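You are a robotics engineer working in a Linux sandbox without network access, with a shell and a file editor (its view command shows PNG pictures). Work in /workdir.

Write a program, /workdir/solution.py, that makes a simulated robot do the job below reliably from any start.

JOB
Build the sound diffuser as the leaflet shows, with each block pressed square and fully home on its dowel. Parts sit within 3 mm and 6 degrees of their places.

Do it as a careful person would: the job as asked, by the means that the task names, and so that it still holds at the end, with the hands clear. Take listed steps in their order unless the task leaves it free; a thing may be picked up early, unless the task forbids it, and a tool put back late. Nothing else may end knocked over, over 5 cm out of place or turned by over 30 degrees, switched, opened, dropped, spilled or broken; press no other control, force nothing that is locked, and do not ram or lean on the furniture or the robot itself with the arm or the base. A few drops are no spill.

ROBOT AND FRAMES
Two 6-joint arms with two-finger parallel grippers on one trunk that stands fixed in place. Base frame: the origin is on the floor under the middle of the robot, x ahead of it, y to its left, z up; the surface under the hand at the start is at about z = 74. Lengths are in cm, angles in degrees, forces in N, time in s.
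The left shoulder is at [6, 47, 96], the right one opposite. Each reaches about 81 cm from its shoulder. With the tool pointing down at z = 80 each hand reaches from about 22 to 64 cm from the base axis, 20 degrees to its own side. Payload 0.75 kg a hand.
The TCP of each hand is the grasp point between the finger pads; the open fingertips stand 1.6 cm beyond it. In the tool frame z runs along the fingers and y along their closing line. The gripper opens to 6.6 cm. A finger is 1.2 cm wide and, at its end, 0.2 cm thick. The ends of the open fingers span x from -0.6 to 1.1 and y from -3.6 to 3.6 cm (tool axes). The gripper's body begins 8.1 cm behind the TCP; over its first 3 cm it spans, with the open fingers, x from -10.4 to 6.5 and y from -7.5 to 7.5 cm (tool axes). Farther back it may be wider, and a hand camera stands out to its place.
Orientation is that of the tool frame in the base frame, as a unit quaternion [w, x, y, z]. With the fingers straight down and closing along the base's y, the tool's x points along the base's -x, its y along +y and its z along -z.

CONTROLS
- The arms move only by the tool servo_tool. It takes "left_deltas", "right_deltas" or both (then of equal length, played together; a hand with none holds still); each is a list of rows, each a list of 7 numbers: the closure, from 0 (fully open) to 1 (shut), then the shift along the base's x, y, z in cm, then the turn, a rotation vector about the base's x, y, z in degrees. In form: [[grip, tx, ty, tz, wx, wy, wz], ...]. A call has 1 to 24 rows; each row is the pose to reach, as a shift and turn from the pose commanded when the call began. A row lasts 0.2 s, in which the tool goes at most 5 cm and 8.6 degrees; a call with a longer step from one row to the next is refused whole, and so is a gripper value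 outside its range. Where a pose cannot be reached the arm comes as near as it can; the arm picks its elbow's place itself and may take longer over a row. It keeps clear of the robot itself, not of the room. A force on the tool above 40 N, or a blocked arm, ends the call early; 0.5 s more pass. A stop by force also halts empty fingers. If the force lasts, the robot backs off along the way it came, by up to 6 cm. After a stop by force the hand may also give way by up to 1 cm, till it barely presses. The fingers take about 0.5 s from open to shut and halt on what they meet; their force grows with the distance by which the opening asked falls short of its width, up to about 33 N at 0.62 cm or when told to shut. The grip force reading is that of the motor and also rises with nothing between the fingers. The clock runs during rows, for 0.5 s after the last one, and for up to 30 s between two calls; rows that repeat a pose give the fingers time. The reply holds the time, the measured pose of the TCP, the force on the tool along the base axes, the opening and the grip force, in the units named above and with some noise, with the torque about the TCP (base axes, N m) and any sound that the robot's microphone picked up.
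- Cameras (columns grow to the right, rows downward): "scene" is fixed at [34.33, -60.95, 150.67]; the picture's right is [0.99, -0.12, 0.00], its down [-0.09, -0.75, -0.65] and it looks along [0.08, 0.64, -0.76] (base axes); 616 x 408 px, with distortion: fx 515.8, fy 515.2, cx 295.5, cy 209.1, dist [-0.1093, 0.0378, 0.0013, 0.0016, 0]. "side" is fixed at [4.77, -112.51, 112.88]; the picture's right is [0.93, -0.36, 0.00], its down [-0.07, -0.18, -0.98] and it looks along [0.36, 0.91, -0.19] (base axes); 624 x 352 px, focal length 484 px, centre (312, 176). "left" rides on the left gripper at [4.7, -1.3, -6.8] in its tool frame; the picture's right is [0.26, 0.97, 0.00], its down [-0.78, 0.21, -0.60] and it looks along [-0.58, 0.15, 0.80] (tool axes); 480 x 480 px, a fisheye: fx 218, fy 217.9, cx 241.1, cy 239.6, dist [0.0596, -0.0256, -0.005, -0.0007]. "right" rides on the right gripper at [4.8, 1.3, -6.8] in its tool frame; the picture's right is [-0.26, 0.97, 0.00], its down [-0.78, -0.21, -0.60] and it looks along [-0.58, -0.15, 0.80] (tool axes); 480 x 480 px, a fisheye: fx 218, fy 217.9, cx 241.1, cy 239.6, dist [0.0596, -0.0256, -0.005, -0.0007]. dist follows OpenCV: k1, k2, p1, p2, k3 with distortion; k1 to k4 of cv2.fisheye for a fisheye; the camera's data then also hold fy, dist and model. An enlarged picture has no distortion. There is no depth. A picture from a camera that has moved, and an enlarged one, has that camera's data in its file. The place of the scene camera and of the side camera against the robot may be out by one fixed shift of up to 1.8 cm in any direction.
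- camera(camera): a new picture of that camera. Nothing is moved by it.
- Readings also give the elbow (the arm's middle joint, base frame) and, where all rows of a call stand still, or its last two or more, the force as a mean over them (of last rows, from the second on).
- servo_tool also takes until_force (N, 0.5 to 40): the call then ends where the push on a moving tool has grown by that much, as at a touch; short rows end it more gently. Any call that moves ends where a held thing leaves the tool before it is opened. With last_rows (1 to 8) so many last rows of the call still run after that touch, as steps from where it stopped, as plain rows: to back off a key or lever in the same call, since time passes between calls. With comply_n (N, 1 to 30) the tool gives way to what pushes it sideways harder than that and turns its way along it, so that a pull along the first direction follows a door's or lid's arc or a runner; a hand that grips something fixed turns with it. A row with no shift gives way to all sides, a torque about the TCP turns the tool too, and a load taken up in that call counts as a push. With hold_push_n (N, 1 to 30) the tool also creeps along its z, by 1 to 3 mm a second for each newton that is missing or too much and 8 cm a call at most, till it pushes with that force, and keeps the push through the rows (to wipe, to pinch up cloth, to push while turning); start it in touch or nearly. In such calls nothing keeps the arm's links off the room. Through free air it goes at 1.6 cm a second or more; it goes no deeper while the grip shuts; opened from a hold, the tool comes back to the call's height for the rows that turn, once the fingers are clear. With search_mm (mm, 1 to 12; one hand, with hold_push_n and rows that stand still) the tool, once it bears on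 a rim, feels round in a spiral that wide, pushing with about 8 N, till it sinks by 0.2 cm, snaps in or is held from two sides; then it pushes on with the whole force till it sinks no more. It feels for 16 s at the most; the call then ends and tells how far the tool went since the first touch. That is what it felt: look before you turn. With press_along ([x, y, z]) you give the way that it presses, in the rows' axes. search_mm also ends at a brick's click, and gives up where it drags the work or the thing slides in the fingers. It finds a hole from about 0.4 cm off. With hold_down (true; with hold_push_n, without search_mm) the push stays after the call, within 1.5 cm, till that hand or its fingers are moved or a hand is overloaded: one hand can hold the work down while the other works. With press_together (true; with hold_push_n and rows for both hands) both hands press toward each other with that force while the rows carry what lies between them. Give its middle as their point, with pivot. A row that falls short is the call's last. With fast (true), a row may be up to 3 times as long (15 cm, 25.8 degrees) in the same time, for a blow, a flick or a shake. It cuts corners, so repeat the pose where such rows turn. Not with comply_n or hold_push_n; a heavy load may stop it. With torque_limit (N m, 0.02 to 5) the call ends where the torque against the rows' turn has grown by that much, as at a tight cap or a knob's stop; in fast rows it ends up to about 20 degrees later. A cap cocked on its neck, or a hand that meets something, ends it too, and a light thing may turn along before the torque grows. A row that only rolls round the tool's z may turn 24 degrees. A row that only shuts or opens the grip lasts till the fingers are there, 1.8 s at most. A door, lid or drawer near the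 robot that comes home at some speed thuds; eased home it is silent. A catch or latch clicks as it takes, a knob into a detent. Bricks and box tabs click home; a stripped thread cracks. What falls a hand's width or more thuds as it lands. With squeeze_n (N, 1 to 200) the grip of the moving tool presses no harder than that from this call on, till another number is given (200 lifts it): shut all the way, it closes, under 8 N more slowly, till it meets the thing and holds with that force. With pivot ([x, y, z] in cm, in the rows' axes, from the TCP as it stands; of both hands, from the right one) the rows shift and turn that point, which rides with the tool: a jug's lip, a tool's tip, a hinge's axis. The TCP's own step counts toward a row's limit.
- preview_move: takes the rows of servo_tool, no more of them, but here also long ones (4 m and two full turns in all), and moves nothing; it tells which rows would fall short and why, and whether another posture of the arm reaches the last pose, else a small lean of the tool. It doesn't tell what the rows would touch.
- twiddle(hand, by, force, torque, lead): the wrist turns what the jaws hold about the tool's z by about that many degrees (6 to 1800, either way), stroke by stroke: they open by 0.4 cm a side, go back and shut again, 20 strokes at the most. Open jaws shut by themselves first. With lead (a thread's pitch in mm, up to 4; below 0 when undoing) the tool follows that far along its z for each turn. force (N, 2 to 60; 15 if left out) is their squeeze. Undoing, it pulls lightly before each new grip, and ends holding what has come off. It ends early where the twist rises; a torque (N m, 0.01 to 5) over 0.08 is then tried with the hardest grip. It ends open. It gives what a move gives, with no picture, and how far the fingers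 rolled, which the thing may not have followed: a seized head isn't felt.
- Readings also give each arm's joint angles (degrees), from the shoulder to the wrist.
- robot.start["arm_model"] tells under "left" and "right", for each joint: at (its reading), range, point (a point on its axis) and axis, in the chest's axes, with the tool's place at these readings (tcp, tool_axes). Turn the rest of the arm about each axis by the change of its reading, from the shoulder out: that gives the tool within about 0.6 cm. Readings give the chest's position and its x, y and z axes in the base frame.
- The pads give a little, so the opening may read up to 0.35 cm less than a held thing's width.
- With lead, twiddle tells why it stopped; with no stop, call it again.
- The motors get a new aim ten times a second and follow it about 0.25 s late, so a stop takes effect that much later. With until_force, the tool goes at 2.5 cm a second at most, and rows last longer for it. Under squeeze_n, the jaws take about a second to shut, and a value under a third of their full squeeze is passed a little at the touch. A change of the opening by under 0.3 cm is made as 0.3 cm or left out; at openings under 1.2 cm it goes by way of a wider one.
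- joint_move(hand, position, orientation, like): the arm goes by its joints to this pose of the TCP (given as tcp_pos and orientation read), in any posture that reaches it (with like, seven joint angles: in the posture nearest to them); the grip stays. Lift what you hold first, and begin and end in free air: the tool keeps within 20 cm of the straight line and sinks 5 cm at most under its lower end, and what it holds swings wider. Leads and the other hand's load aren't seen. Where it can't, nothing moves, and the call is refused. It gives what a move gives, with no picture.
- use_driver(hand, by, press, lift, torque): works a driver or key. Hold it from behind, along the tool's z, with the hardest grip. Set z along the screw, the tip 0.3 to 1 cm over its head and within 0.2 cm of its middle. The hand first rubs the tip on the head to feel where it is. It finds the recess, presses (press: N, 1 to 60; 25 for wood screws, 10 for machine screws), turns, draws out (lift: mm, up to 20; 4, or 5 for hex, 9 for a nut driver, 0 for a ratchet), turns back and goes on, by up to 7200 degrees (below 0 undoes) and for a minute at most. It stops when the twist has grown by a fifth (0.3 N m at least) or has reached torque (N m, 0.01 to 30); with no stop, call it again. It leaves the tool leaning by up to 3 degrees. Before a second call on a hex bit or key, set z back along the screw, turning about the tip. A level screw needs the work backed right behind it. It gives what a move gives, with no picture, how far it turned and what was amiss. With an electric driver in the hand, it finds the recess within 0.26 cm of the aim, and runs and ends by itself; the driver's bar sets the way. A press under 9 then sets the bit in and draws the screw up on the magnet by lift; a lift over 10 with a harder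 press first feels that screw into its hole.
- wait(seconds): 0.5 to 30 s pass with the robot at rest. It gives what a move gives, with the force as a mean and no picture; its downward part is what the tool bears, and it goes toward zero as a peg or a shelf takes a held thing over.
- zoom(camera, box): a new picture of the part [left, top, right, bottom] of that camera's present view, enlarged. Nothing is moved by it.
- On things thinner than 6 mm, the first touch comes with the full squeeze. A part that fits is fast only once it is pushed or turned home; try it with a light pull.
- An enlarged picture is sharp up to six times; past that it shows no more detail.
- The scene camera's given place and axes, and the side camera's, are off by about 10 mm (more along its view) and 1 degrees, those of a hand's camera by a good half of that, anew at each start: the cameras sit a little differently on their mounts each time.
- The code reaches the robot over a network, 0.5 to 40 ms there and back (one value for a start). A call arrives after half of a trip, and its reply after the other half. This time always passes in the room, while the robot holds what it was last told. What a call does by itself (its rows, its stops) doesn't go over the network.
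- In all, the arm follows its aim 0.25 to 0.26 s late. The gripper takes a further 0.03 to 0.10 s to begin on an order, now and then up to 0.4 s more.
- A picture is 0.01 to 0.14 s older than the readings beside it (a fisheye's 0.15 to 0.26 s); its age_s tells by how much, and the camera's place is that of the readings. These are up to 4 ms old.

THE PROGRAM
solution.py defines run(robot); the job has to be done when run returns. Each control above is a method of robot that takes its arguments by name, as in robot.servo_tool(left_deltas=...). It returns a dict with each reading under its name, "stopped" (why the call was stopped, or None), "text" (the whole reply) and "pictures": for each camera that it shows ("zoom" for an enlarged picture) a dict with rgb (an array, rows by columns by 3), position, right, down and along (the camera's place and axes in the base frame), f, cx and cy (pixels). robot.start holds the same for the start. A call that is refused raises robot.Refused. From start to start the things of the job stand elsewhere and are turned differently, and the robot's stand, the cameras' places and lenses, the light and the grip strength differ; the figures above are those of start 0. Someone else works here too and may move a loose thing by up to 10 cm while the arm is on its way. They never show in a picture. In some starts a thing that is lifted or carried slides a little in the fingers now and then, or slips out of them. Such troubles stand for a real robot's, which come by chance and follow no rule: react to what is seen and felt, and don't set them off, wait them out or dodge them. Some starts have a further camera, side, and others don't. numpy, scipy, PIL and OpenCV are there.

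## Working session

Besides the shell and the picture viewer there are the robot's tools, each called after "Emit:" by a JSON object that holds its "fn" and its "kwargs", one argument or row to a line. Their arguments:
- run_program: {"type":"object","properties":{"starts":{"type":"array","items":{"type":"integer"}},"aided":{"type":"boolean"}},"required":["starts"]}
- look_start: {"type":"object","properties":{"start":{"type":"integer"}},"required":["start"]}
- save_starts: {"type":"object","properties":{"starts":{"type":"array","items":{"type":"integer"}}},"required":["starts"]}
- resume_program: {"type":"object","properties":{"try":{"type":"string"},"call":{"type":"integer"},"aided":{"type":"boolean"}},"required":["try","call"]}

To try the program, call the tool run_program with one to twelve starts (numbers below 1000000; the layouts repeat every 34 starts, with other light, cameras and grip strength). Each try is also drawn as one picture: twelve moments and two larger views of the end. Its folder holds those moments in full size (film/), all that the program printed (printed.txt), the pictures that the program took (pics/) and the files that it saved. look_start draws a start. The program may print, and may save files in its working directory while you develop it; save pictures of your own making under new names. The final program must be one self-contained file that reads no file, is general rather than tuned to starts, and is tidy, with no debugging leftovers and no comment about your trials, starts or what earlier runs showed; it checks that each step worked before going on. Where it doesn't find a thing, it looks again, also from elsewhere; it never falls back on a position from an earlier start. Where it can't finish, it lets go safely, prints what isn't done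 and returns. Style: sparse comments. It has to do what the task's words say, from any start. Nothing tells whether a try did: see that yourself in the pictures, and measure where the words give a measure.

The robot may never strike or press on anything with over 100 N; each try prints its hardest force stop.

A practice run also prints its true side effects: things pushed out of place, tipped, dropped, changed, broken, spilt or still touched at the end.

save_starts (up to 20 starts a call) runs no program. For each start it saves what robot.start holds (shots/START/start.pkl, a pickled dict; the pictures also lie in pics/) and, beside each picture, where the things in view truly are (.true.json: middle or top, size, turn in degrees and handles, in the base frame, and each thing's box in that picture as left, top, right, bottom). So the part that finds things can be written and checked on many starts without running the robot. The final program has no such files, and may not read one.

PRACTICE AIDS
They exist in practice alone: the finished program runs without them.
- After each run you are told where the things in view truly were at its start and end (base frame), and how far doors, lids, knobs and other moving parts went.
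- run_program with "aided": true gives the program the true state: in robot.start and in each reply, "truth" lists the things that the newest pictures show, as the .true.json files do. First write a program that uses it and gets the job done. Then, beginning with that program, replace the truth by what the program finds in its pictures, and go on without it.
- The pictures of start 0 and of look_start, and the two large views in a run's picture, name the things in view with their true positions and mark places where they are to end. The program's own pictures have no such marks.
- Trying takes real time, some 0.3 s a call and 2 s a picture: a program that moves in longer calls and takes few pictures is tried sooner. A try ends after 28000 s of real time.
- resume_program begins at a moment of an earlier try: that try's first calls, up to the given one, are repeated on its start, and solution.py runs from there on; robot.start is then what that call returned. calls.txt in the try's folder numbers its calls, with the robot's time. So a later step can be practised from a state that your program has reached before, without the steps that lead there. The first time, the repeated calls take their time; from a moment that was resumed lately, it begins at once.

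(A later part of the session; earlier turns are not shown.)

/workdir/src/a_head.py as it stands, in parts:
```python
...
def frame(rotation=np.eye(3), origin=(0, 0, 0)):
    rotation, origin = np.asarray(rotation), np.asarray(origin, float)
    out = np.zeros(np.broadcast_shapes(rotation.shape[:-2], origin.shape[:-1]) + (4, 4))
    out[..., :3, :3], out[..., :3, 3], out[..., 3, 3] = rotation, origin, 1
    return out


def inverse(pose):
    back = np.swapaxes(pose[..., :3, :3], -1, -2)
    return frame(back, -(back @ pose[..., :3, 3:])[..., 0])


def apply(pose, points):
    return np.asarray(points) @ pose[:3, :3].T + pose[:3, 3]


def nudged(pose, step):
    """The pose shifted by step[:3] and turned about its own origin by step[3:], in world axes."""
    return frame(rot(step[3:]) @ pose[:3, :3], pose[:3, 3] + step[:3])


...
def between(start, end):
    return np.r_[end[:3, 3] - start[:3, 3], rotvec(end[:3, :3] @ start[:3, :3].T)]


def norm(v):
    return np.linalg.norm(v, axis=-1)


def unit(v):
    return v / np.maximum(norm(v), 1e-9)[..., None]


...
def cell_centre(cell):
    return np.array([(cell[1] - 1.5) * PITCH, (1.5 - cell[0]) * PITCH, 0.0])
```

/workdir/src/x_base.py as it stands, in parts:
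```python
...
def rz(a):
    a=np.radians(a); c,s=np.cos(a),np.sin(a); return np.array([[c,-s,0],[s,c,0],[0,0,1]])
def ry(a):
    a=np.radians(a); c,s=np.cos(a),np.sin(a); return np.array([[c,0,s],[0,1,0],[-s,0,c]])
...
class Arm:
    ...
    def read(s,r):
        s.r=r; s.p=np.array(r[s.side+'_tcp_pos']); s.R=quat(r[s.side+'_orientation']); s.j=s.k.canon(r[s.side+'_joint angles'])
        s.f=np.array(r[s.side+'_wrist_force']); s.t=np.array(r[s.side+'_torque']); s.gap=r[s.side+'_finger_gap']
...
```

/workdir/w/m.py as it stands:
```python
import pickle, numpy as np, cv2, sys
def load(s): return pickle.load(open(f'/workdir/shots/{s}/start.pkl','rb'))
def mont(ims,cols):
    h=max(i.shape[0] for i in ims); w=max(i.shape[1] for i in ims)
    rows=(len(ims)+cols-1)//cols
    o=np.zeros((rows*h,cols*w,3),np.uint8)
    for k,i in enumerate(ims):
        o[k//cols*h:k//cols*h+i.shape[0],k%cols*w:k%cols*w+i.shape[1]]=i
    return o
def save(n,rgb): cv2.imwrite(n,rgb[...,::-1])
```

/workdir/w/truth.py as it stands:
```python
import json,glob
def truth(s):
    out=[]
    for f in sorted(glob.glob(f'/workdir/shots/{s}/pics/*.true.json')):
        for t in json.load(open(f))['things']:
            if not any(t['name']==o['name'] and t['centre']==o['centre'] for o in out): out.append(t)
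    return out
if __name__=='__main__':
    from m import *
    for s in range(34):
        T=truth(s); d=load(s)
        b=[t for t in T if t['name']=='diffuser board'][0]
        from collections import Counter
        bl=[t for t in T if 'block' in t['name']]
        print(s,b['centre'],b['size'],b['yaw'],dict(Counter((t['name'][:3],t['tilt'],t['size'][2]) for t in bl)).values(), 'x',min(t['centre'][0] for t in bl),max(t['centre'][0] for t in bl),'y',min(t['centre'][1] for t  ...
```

View /workdir/w/a.png

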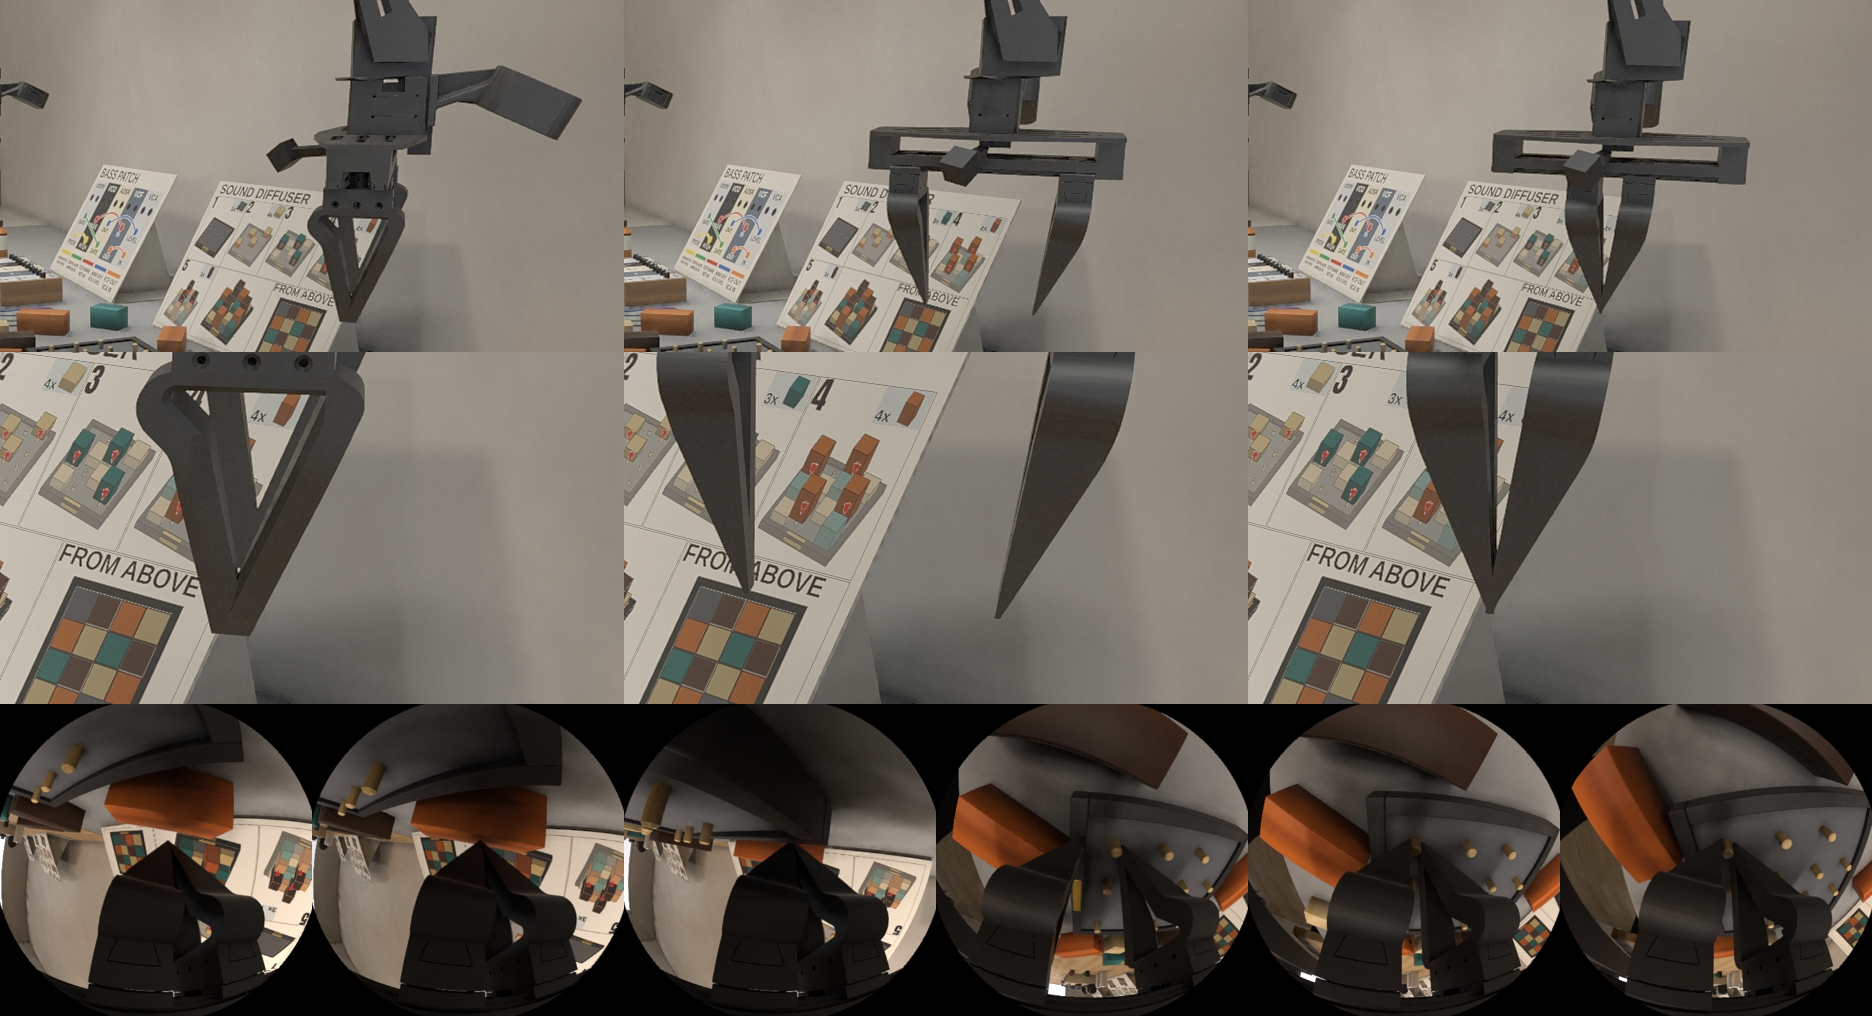

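```bash
cd /workdir/src; cat > b_vision.py <<'E'

# ---------------------------------------------------------------- things

def box_edges(half, lift=0.0):
    """Rows of start, end and the two face normals for the twelve edges of a box."""
    out = []
    for a in range(3):
        b, c = (a + 1) % 3, (a + 2) % 3
        for sb, sc in itertools.product((-1, 1), repeat=2):
            first, second = sb * np.eye(3)[b], sc * np.eye(3)[c]
            middle = first * half[b] + second * half[c] + lift * EZ
            run = np.eye(3)[a] * half[a]
            out.append([middle - run, middle + run, first, second])
    return np.array(out)


CORNERS = np.array(list(itertools.product((-1, 1), repeat=3)), float)


class Block:
    """Its frame lies in its middle; z runs from the hole to the top."""

    def __init__(self, kind, pose):
        self.kind, self.pose = kind, pose
        self.length = LENGTH[kind]
        self.half = np.array([SIDE, SIDE, self.length]) / 2
        self.edges = box_edges(self.half)
        self.cell = None
        self.hole_odds = 0.0

    def boxes(self):
        return [(self.pose, self.half)]

    def corners(self):
        return apply(self.pose, CORNERS * self.half)

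    def outline(self, eye):
        return self.edges, np.full(12, CLASSES.index(self.kind))


class Board:
    """Its frame lies on the table under its middle; the yellow plate is on its -y side."""
    kind = "board"

    def __init__(self, pose):
        self.pose = pose
        self.dowels = np.array([cell_centre(c) for c in CELLS])
        inner = []
        for turn in rz(np.arange(4) * 90.0):
            ends = np.array([[INNER, -INNER, RIM], [INNER, INNER, RIM], EZ, -EX])
            inner.append(ends @ turn.T)
        self.edges = np.concatenate([box_edges([OUTER, OUTER, RIM / 2], RIM / 2), inner])

    def boxes(self):
        out = [(self.pose @ frame(origin=FLOOR / 2 * EZ), np.array([OUTER, OUTER, FLOOR / 2]))]
        for turn in rz(np.arange(4) * 90.0):
            middle = turn @ [(OUTER + INNER) / 2, 0, RIM / 2]
            out.append((self.pose @ frame(turn, middle), np.array([(OUTER - INNER) / 2, OUTER, RIM / 2])))
        return out

    def corners(self):
        return apply(self.pose, (CORNERS + EZ) * [OUTER, OUTER, RIM / 2])

    def outline(self, eye):
        """The frame's edges and, as seen from eye, the flanks and heads of the dowels."""
        toward = unit((eye - self.dowels) * [1, 1, 0])
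        across = np.cross(EZ, toward)
        up = np.broadcast_to(EZ, toward.shape)
        shoulder = self.dowels + (DOWEL_TOP - 0.08) * EZ
        steep = unit(eye - shoulder)[:, 2:] > 0.97
        rows = []
        for sign in (-1, 1):
            flank = sign * across * DOWEL_RADIUS
            rows.append([self.dowels + flank + (FLOOR + 0.3) * EZ, shoulder + flank, toward, sign * across - toward])
        for angle in (-60, 0, 60, 120, 180, 240):
            out = -toward @ rz(angle).T
            run = 0.16 * np.cross(EZ, out)
            point = shoulder + DOWEL_RADIUS * out
            shown = steep | (abs(angle) < 90)
            rows.append([point - run * shown, point + run * shown, up, out - 3 * up])
        rows = np.concatenate([np.stack(r, axis=1) for r in rows])
        kinds = np.r_[np.full(len(self.edges), NEUTRAL), np.full(len(rows), CLASSES.index("cream"))]
        return np.concatenate([self.edges, rows]), kinds


def hidden(points, eye, boxes):
    """Which of the points lie behind one of the boxes as seen from eye."""
    if not boxes:
        return np.zeros(len(points), bool)
    poses = np.array([b[0] for b in boxes])
    halves = np.array([b[1] for b in boxes])[:, None] - 0.03
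    start = (points[None] - poses[:, None, :3, 3]) @ poses[:, :3, :3]
    run = (eye - points)[None] @ poses[:, :3, :3]
    run = np.where(np.abs(run) < 1e-9, 1e-9, run)
    a, b = (-halves - start) / run, (halves - start) / run
    enter, leave = np.minimum(a, b).max(-1), np.maximum(a, b).min(-1)
    return ((enter < leave) & (leave > 0) & (enter < 1)).any(0)


# ---------------------------------------------------------------- pictures

CLASSES = ("cream", "teal", "orange", "brown", "neutral")
NEUTRAL = 4
# Log red and log blue against green, relative to the grey table: mean, spread along and across the hue.
HUES = {"cream": ((0.10, -0.27), 0.11, 0.045), "teal": ((-0.85, 0.08), 0.33, 0.09),
        "orange": ((0.66, -0.50), 0.20, 0.11), "brown": ((0.25, -0.05), 0.09, 0.06),
        "neutral": ((0.0, 0.02), 0.05, 0.05)}


class View:
    """A picture with its lens and its pose (camera to world)."""

    def __init__(self, picture):
        self.rgb = np.asarray(picture["rgb"], np.float32)
        self.size = np.array(self.rgb.shape[1::-1])
        self.focal = np.array([picture["f"], picture.get("fy", picture["f"])], float)
        self.centre = np.array([picture["cx"], picture["cy"]], float)
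        self.model, self.dist = picture.get("model"), picture.get("dist")
        u, _, vt = np.linalg.svd(np.column_stack([picture[k] for k in ("right", "down", "along")]))
        self.pose = frame(u @ vt, picture["position"])
        self.pivot = np.zeros(3)
        self.clear = np.zeros(self.rgb.shape[:2], np.uint8)
        self.clear[2:-2, 2:-2] = 1
        if self.model == "fisheye":
            rows, columns = np.indices(self.clear.shape)
            self.clear[np.hypot(columns - self.centre[0], rows - self.centre[1]) > 1.1 * self.focal[0]] = 0
        self.logs = np.log(self.rgb + 10)
        self.hue = self.shares = None

    def lens(self, points):
        """Pixels of points given in the camera's frame."""
        xy, z = points[..., :2], points[..., 2]
        if self.model == "fisheye":
            r = np.maximum(norm(xy), 1e-9)
            angle = np.arctan2(r, z)
            bent = angle * np.polyval(np.r_[self.dist[::-1], 1], np.minimum(angle, 1.3) ** 2)
            flat = xy * (bent / r)[..., None]
        else:
            flat = xy / np.maximum(z, 1e-3)[..., None]
            if self.model == "radial":
                k1, k2, p1, p2, k3 = self.dist
                x, y = flat[..., 0], flat[..., 1]
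                r2 = np.minimum(x * x + y * y, 1.0)
                skew = np.stack([2 * p1 * x * y + p2 * (r2 + 2 * x * x), p1 * (r2 + 2 * y * y) + 2 * p2 * x * y], -1)
                flat = flat * np.polyval([k3, k2, k1, 1], r2)[..., None] + skew * (r2 < 1)[..., None]
        return flat * self.focal + self.centre

    def project(self, points):
        return self.lens((np.asarray(points) - self.pose[:3, 3]) @ self.pose[:3, :3])

    def rays(self, pixels):
        flat = (np.asarray(pixels, float) - self.centre) / self.focal
        guess = flat.copy()
        for _ in range(6):
            if self.model == "fisheye":
                r = np.maximum(norm(guess), 1e-9)[..., None]
                local = np.concatenate([guess * np.sin(r) / r, np.cos(r)], -1)
            else:
                local = np.concatenate([guess, np.ones_like(guess[..., :1])], -1)
            guess += flat - (self.lens(local) - self.centre) / self.focal
        return unit(local) @ self.pose[:3, :3].T

    def on_plane(self, pixels, height):
        rays = self.rays(pixels)
        return self.pose[:3, 3] + rays * ((height - self.pose[2, 3]) / np.minimum(rays[..., 2], -1e-3))[..., None]

    def pick(self, image, pixels):
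        """Interpolated values at the pixels; zero outside the picture."""
        flat = np.clip(pixels, -9, 9999).reshape(-1, 2).astype(np.float32)
        count = len(flat)
        grid = np.resize(flat, (count // 1000 + 1, 1000, 2)) if count else np.zeros((1, 1, 2), np.float32)
        values = cv2.remap(image, grid, None, cv2.INTER_LINEAR)
        return values.reshape((-1,) + image.shape[2:])[:count].reshape(pixels.shape[:-1] + image.shape[2:])

    def is_clear(self, pixels):
        return self.pick(self.clear, pixels) > 0

    def hull(self, corners):
        """The outline in pixels of a convex thing."""
        steps = np.linspace(0, 1, 9)[:, None, None]
        pairs = np.array(list(itertools.combinations(corners, 2)))
        pixels = self.project(pairs[:, 0] + steps * (pairs[:, 1] - pairs[:, 0])).reshape(-1, 2)
        return cv2.convexHull(np.clip(pixels, -3000, 3000).round().astype(np.int32))

    def cover(self, mask, corners, value, margin=0):
        outline = self.hull(corners)
        cv2.fillConvexPoly(mask, outline, value)
        if margin:
            cv2.polylines(mask, [outline], True, value, 2 * margin)

    def chroma(self):
        if self.hue is None:
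            smooth = np.log(cv2.GaussianBlur(self.rgb, (0, 0), 0.8) + 4)
            self.hue = smooth[..., ::2] - smooth[..., 1:2]
        return self.hue

    def classify(self, grey):
        """Each pixel's shares of the colour classes, given the hue of the grey table."""
        hue = self.chroma() - np.float32(grey)
        grain = (1.0 / (self.rgb[..., 1] + 8)) ** 2
        odds = []
        for name in CLASSES:
            mean, along, across = HUES[name]
            way = unit(np.array(mean))
            off = hue - np.float32(mean)
            a, b = off @ np.float32(way), off @ np.float32([-way[1], way[0]])
            va, vb = along ** 2 + grain, across ** 2 + grain
            odds.append((1 + (a * a / va + b * b / vb) / 6) ** -4 / np.sqrt(va * vb))
        total = sum(odds) + 0.05
        self.shares = [np.float32(o / total) for o in odds]

    def share(self, kinds, pixels):
        out = np.zeros(pixels.shape[:-1], np.float32)
        for k in np.unique(kinds):
            out[kinds == k] = self.pick(self.shares[k], pixels[kinds == k])
        return out


class Trace:
    """Points along the visible edges of some things, and the picture's edges found across them."""

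    def __init__(self, view, things, boxes, reach):
        eye = view.pose[:3, 3]
        parts = [t.outline(apply(inverse(t.pose), eye)) for t in things]
        owner = np.concatenate([np.full(len(p[0]), i) for i, p in enumerate(parts)])
        local, kinds = np.concatenate([p[0] for p in parts]), np.concatenate([p[1] for p in parts])
        poses = np.array([t.pose for t in things])[owner]
        world = np.einsum("eij,ekj->eki", poses[:, :3, :3], local)
        world[:, :2] += poses[:, None, :3, 3]
        facing = np.einsum("ekj,ej->ek", world[:, 2:], eye - world[:, 0]) > 0
        sight = unit(world[:, :2] - eye)
        length = norm(sight[:, 0] - sight[:, 1]) * view.focal[0]
        spacing = 4.0 * max(1.0, view.focal[0] / 400) ** 0.5
        counts = np.where(facing.any(1) & (length > 1.0), np.clip(length / spacing, 1, 40), 0).astype(int)
        edge = np.repeat(np.arange(len(counts)), counts)
        share = (np.arange(len(edge)) - (np.cumsum(counts) - counts)[edge] + 0.5) / counts[edge]
        points = world[edge, 0] + share[:, None] * (world[edge, 1] - world[edge, 0])
        keep = view.is_clear(view.project(points))
        keep[keep] = ~hidden(points[keep], eye, boxes)
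        edge, share, points = edge[keep], share[keep], points[keep]
        pixels = view.project(points)
        tangent = unit(view.project(points + 0.01 * unit(world[edge, 1] - world[edge, 0])) - pixels)
        normal = tangent[:, ::-1] * [1, -1]
        outward = unit(world[edge, 2]) + unit(world[edge, 3])
        flip = ((view.project(points + 0.01 * outward) - pixels) * normal).sum(1) < 0
        normal[flip] *= -1
        self.view, self.owner, self.kinds, self.edge = view, owner[edge], kinds[edge], edge
        self.local = local[edge, 0] + share[:, None] * (local[edge, 1] - local[edge, 0])
        self.pixels, self.normal, self.crease = pixels, normal, facing.all(1)[edge]
        self.search(tangent, reach)

    def search(self, tangent, reach):
        view, count = self.view, len(self.pixels)
        steps = np.arange(-reach - 3, reach + 3.1, 0.5)
        line = self.pixels[:, None] + steps[:, None] * self.normal[:, None]
        sideways = np.where(self.kinds == 0, 0.7, 1.3)[:, None, None] * tangent[:, None]
        rgb = sum(view.pick(view.rgb, line + k * sideways) for k in (-1, 0, 1)) / 3
        slope = norm(rgb[:, 4:] - rgb[:, :-4])[:, 3:-3]
        logs = np.log(rgb + 10)
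        change = (logs[:, 10:] - logs[:, :-10])
        contrast = np.hypot(change.mean(-1), 2 * change.std(-1))
        own = view.share(self.kinds, line)
        inside, outside = own[:, :-10], own[:, 10:]
        fits = np.where(self.crease[:, None], 0.4 * inside * outside, inside * (1 - 0.8 * outside))
        darker = inside * np.where(self.crease[:, None], 0.3, np.where(change.mean(-1) > 0, 1.0, 0.15))
        fits = np.where((self.kinds == NEUTRAL)[:, None], darker, fits)
        sharp = slope / (rgb[:, 5:-5].mean(-1) + 15)
        score = np.minimum(np.minimum(contrast, 1.5 * sharp) / 0.35, 1) * (0.04 + fits)
        clear = view.is_clear(line)
        score *= clear[:, :-10] & clear[:, 10:]
        left, middle, right = slope[:, :-2], slope[:, 1:-1], slope[:, 2:]
        score = score[:, 1:-1] * ((middle >= left) & (middle > right))
        offset = steps[6:-6] + 0.25 * np.clip((right - left) / np.maximum(2 * middle - left - right, 1e-6), -1, 1)
        best = np.argsort(-score, axis=1)[:, :4]
        rows = np.arange(count)[:, None]
        self.offsets, self.scores = offset[rows, best], score[rows, best]

    def residuals(self, things, width):
        """For each point: its place, the way to the likeliest picture edge, and the weight of that."""
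        poses = np.array([t.pose for t in things])[self.owner]
        points = np.einsum("eij,ej->ei", poses[:, :3, :3], self.local) + poses[:, :3, 3]
        moved = ((self.view.project(points) - self.pixels) * self.normal).sum(1)
        gaps = self.offsets - moved[:, None]
        weights = self.scores / (1 + (gaps / width) ** 2) ** 2
        best = weights.argmax(1)[:, None]
        return points, np.take_along_axis(gaps, best, 1)[:, 0], np.take_along_axis(weights, best, 1)[:, 0]

    def support(self, things, width=1.5):
        """Per thing: the number of visible outline points and the share of them that the picture bears out."""
        _, gaps, weights = self.residuals(things, width)
        outline = ~self.crease
        count = np.bincount(self.owner[outline], minlength=len(things))
        good = np.bincount(self.owner[outline], np.minimum(weights[outline] / 0.3, 1), len(things))
        return count, good / np.maximum(count, 1)


def adjust(views, things, spread, schedule=(6, 3, 2), others=(), priors=None):
    """Moves views and things till their edges meet those in the pictures.

    spread gives, for each that may move, its likely error in cm and degrees (world axes).
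    Returns the last traces and the remaining spreads.
    """
    movers = list(spread)
    slot = {m: 6 * i for i, m in enumerate(movers)}
    priors = {m: (priors or {}).get(m, m.pose) for m in movers}
    pivots = {m: frame(origin=getattr(m, "pivot", np.zeros(3))) for m in movers}
    stiffness = np.concatenate([1 / np.asarray(spread[m], float) ** 2 for m in movers])
    columns = np.array([slot.get(t, -1) for t in things])
    for reach in schedule:
        boxes = [b for t in (*things, *others) for b in t.boxes()]
        traces = [Trace(v, things, boxes, reach) for v in views]
        for width in np.geomspace(max(reach * 0.8, 1.3), max(reach * 0.35, 1.0), 4):
            matrix = np.diag(stiffness)
            pull = stiffness * np.concatenate([between(m.pose @ pivots[m], priors[m] @ pivots[m]) for m in movers])
            for trace in traces:
                view = trace.view
                points, gaps, weights = trace.residuals(things, width)
                shifts = view.project(points[:, None] + 1e-3 * np.eye(3)) - view.project(points)[:, None]
                slope = np.einsum("eij,ej->ei", shifts, trace.normal) / 1e-3
                rows = np.zeros((len(points), len(stiffness)))
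                if view in slot:
                    lever = points - apply(view.pose, view.pivot)
                    rows[:, slot[view]:slot[view] + 6] = -np.c_[slope, np.radians(np.cross(lever, slope))]
                free = np.flatnonzero(columns[trace.owner] >= 0)
                lever = points[free] - np.array([t.pose[:3, 3] for t in things])[trace.owner[free]]
                rows[free[:, None], columns[trace.owner[free], None] + np.arange(6)] = \
                    np.c_[slope[free], np.radians(np.cross(lever, slope[free]))]
                weighted = rows.T * weights / width ** 2
                matrix += weighted @ rows
                pull += weighted @ gaps
            step = np.linalg.solve(matrix, pull)
            for m in movers:
                m.pose = nudged(m.pose @ pivots[m], step[slot[m]:slot[m] + 6]) @ inverse(pivots[m])
    left = np.sqrt(np.diag(np.linalg.inv(matrix)))
    return traces, {m: left[slot[m]:slot[m] + 6] for m in movers}


def swing(view, things, others, span, step):
    """Turns the view about its pivot till the colours of the things fall where they should."""
    trace = Trace(view, things, [b for t in (*things, *others) for b in t.boxes()], 1)
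    use = ~trace.crease & (trace.kinds != NEUTRAL)
    if use.sum() < 20:
        return
    points = trace.residuals(things, 1)[0][use]
    inset, kinds = 3.0 * trace.normal[use], trace.kinds[use]
    ticks = np.arange(-(span // step), span // step + 1) * step
    turns = np.array(list(itertools.product(ticks, ticks, ticks[len(ticks) // 2 % 2::2])))
    axes = view.pose[:3, :3]
    pivot = apply(view.pose, view.pivot)
    local = (points - pivot) @ axes @ rot(turns) + view.pivot
    pixels = view.lens(local).transpose(1, 0, 2)
    gain = view.share(kinds, pixels - inset[:, None]) - view.share(kinds, pixels + inset[:, None])
    best = turns[np.argmax(gain.mean(0) - 0.01 * (norm(turns) / span) ** 2)]
    view.pose = nudged(view.pose @ frame(origin=view.pivot), np.r_[0, 0, 0, axes @ best]) @ frame(origin=-view.pivot)

E
cat > ../w/dev.py <<'E'
import sys,os,pickle,time,glob
SRC='/workdir/src/'
for _f in sorted(glob.glob(SRC+'[a-w]_*.py')): exec(compile(open(_f).read(),_f,'exec'))
from m import load,mont,save
from truth import truth
np.set_printoptions(precision=2,suppress=True,linewidth=200)
def from_truth(T):
    out=[]
    for t in T:
        if 'board' in t['name']: out.insert(0,Board(frame(rz(t['yaw']),[*t['centre'][:2],TABLE])@frame(origin=[0,.05,0])))
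        elif 'block' in t['name']:
            out.append(Block(t['name'].split()[0],frame(rz(t['yaw'])@ry(t['tilt']),t['centre'])))
    return out
def draw(view,traces=(),things=None,s=2):
    im=cv2.resize(np.clip(255*(view.rgb/255)**.8,0,255).astype(np.uint8),None,fx=s,fy=s,interpolation=cv2.INTER_CUBIC)
    m=cv2.resize(view.clear,None,fx=s,fy=s,interpolation=cv2.INTER_NEAREST)==0
    im[m]=im[m]*0.8+np.array([0,0,50])
    for tr in traces:
        P,g,w=tr.residuals(things,1.5); U=(view.project(P)+.5)*s-.5
        for u,ww in zip(U,w): cv2.circle(im,tuple(int(x) for x in u.round()),1,(0,255,0) if ww>.15 else (255,255,0) if ww>.03 else (255,0,0),-1)
    return im
E
cat > ../w/fing.py <<'E'
from dev import *
L=pickle.load(open('../runs/008_start0/log.pkl','rb'))['log']
def quat(q): return Rotation.from_quat([q[1],q[2],q[3],q[0]]).as_matrix()
# sections: z, x-, x+, inner, outer
SEC=np.array([[1.6,-.6,.6,0,.2],[-3.4,-2.85,2.3,.35,2.55],[-5.3,-3.5,3.55,.5,2.95],[-6.5,-3.0,3.0,.6,2.9],[-8.1,-2.1,2.1,.7,2.9]])
def pieces(gap):
    out=[]
    for s in (-1,1):
        R=[np.array([[x,s*(gap/2+y),z] for x in (a,b) for y in (i,o)]) for z,a,b,i,o in SEC]
        out+=[np.vstack(p) for p in zip(R,R[1:])]
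    return out
ims=[]
for e in [e for e in L if e['kind']=='pic' and e['tag']=='gap'][0:6:2]+[e for e in L if e['kind']=='pic' and e['tag']=='gap'][5:]:
    v=View(e['pic']); r=e['r']; T=frame(quat(r['right_orientation']),r['right_tcp_pos']); v.pose=inverse(T)@v.pose
    im=np.clip(255*(v.rgb/255)**.5,0,255).astype(np.uint8)
    for p in pieces(r['right_finger_gap']): cv2.polylines(im,[v.hull(p)],True,(0,255,0))
    ims.append(im)
print(v.pose)
row=[]
for e in [e for e in L if e['kind']=='side'][0::2]:
    v=View(e['pic']); r=e['r']; T=frame(quat(r['right_orientation']),r['right_tcp_pos'])
    im=np.clip(255*(v.rgb/255)**.5,0,255).astype(np.uint8)
    B=[((0,0,-9.6),(2.3,7.5,1.5)),((5.4,1.4,-7.6),(1.1,1,1)),((0,0,-14),(2.6,2,3.5)),((-8.7,0,-12.6),(3,2.1,2.2))]
    tip=v.project(apply(T,[0,0,1.6])); 
    off={0:(349,317),1:(356,309),2:(353,313)}[len(row)]-tip
    for p in pieces(r['right_finger_gap'])+[np.array(c)+CORNERS*h for c,h in B]: cv2.polylines(im,[v.hull(apply(T,p))+off.round().astype(np.int32)],True,(0,255,0))
    row.append(im); print(off)
save('a.png',np.vstack([np.hstack(ims)[:,:1872],np.hstack(row)]))
E
cd ../w; python3 fing.py
```

```text
[[-0.26 -0.78 -0.58  4.69]
 [ 0.97 -0.21 -0.15  1.39]
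 [-0.   -0.6   0.8  -6.81]
 [ 0.    0.    0.    1.  ]]
[-15.14   2.58]
[-5.74 -4.28]
[-7.17 -3.84]
```

```bash
cd /workdir; ls -la . src w runs; cat src/a_head.py
```

```text
.:
total 40
drwxr-xr-x  8 agent agent 4096 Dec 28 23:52 .
drwxr-xr-x 22 root  root  4096 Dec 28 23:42 ..
drwxr-xr-x  2 agent agent 4096 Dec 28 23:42 pics
drwxr-xr-x 11 agent agent 4096 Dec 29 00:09 runs
drwxr-xr-x 36 agent agent 4096 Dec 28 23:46 shots
-rw-r--r--  1 agent agent 7505 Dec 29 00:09 solution.py
drwxr-xr-x  2 agent agent 4096 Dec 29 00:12 src
drwxr-xr-x  3 agent agent 4096 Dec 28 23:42 start0
drwxr-xr-x  2 agent agent 4096 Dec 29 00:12 w

runs:
total 44
drwxr-xr-x 11 agent agent 4096 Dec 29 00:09 .
drwxr-xr-x  8 agent agent 4096 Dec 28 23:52 ..
drwxr-xr-x  4 agent agent 4096 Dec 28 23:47 003_start0
drwxr-xr-x  4 agent agent 4096 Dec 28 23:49 004_start0
drwxr-xr-x  4 agent agent 4096 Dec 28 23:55 005_start0
drwxr-xr-x  4 agent agent 4096 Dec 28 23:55 005_start16
drwxr-xr-x  4 agent agent 4096 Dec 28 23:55 005_start6
drwxr-xr-x  4 agent agent 4096 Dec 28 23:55 005_start9
drwxr-xr-x  4 agent agent 4096 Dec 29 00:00 006_start0
drwxr-xr-x  4 agent agent 4096 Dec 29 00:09 007_start0
drwxr-xr-x  4 agent agent 4096 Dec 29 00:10 008_start0

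src:
total 52
drwxr-xr-x 2 agent agent  4096 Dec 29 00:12 .
drwxr-xr-x 8 agent agent  4096 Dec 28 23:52 ..
-rw-r--r-- 1 agent agent  2854 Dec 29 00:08 a_head.py
-rw-r--r-- 1 agent agent 17847 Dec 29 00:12 b_vision.py
-rw-r--r-- 1 agent agent  1107 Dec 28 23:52 x1.py
-rw-r--r-- 1 agent agent  1322 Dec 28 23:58 x2.py
-rw-r--r-- 1 agent agent  2522 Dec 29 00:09 x3.py
-rw-r--r-- 1 agent agent  4983 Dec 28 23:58 x_base.py

w:
total 5756
drwxr-xr-x 2 agent agent    4096 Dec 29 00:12 .
drwxr-xr-x 8 agent agent    4096 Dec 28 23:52 ..
-rw-r--r-- 1 agent agent 2161037 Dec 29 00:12 a.png
-rw-r--r-- 1 agent agent     972 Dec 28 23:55 a1.py
-rw-r--r-- 1 agent agent 3433115 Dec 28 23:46 b.png
-rw-r--r-- 1 agent agent    1822 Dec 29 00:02 bg.py
-rw-r--r-- 1 agent agent    1356 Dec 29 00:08 colstat.py
-rw-r--r-- 1 agent agent    1098 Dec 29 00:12 dev.py
-rw-r--r-- 1 agent agent    1645 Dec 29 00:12 fing.py
-rw-r--r-- 1 agent agent  119115 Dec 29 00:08 left.png
-rw-r--r-- 1 agent agent     439 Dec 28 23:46 m.py
-rw-r--r-- 1 agent agent  131112 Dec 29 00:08 right.png
-rw-r--r-- 1 agent agent     939 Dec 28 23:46 truth.py
"""Builds the sound diffuser of the leaflet: 14 blocks pressed onto the dowels of the board."""
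import itertools

import cv2
import numpy as np
from scipy.spatial.transform import Rotation

TABLE = 74.0
SIDE = 4.0
LENGTH = {"cream": 3.0, "teal": 6.0, "orange": 9.0, "brown": 12.0}
STEPS = ("cream", "teal", "orange", "brown")
# The leaflet's view from above; the yellow plate lies below the last row.
PLAN = ((None, "brown", "orange", "cream"),
        ("orange", "cream", "teal", "brown"),
        ("teal", "brown", "cream", "orange"),
        ("cream", "orange", None, "teal"))
CELLS = [(r, c) for r in range(4) for c in range(4) if PLAN[r][c]]
PITCH, OUTER, INNER = 4.15, 9.55, 8.35
FLOOR, RIM, DOWEL_TOP, DOWEL_RADIUS = 2.0, 2.5, 3.5, 0.4
EX, EY, EZ = np.eye(3)


# ---------------------------------------------------------------- geometry

def rot(vector):
    return Rotation.from_rotvec(np.radians(vector)).as_matrix()


def rotvec(matrix):
    return np.degrees(Rotation.from_matrix(matrix).as_rotvec())


def axis_rot(axis, angle):
    """Rotation matrices about a coordinate axis, for one angle or an array of them."""
    a = np.radians(angle)
    i, j = (axis + 1) % 3, (axis + 2) % 3
    out = np.zeros(np.shape(a) + (3, 3))
    out[..., axis, axis] = 1
    out[..., i, i] = out[..., j, j] = np.cos(a)
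    out[..., j, i] = np.sin(a)
    out[..., i, j] = -np.sin(a)
    return out


def rx(angle):
    return axis_rot(0, angle)


def ry(angle):
    return axis_rot(1, angle)


def rz(angle):
    return axis_rot(2, angle)


def frame(rotation=np.eye(3), origin=(0, 0, 0)):
    rotation, origin = np.asarray(rotation), np.asarray(origin, float)
    out = np.zeros(np.broadcast_shapes(rotation.shape[:-2], origin.shape[:-1]) + (4, 4))
    out[..., :3, :3], out[..., :3, 3], out[..., 3, 3] = rotation, origin, 1
    return out


def inverse(pose):
    back = np.swapaxes(pose[..., :3, :3], -1, -2)
    return frame(back, -(back @ pose[..., :3, 3:])[..., 0])


def apply(pose, points):
    return np.asarray(points) @ pose[:3, :3].T + pose[:3, 3]


def nudged(pose, step):
    """The pose shifted by step[:3] and turned about its own origin by step[3:], in world axes."""
    return frame(rot(step[3:]) @ pose[:3, :3], pose[:3, 3] + step[:3])


def shifted(pose, shift):
    return frame(pose[..., :3, :3], pose[..., :3, 3] + np.asarray(shift, float))


def between(start, end):
    return np.r_[end[:3, 3] - start[:3, 3], rotvec(end[:3, :3] @ start[:3, :3].T)]


def norm(v):
    return np.linalg.norm(v, axis=-1)


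def unit(v):
    return v / np.maximum(norm(v), 1e-9)[..., None]


def heading(v):
    return np.degrees(np.arctan2(v[..., 1], v[..., 0]))


def wrap(angle, period=360.0):
    return (angle + period / 2) % period - period / 2


def cell_centre(cell):
    return np.array([(cell[1] - 1.5) * PITCH, (1.5 - cell[0]) * PITCH, 0.0])
```

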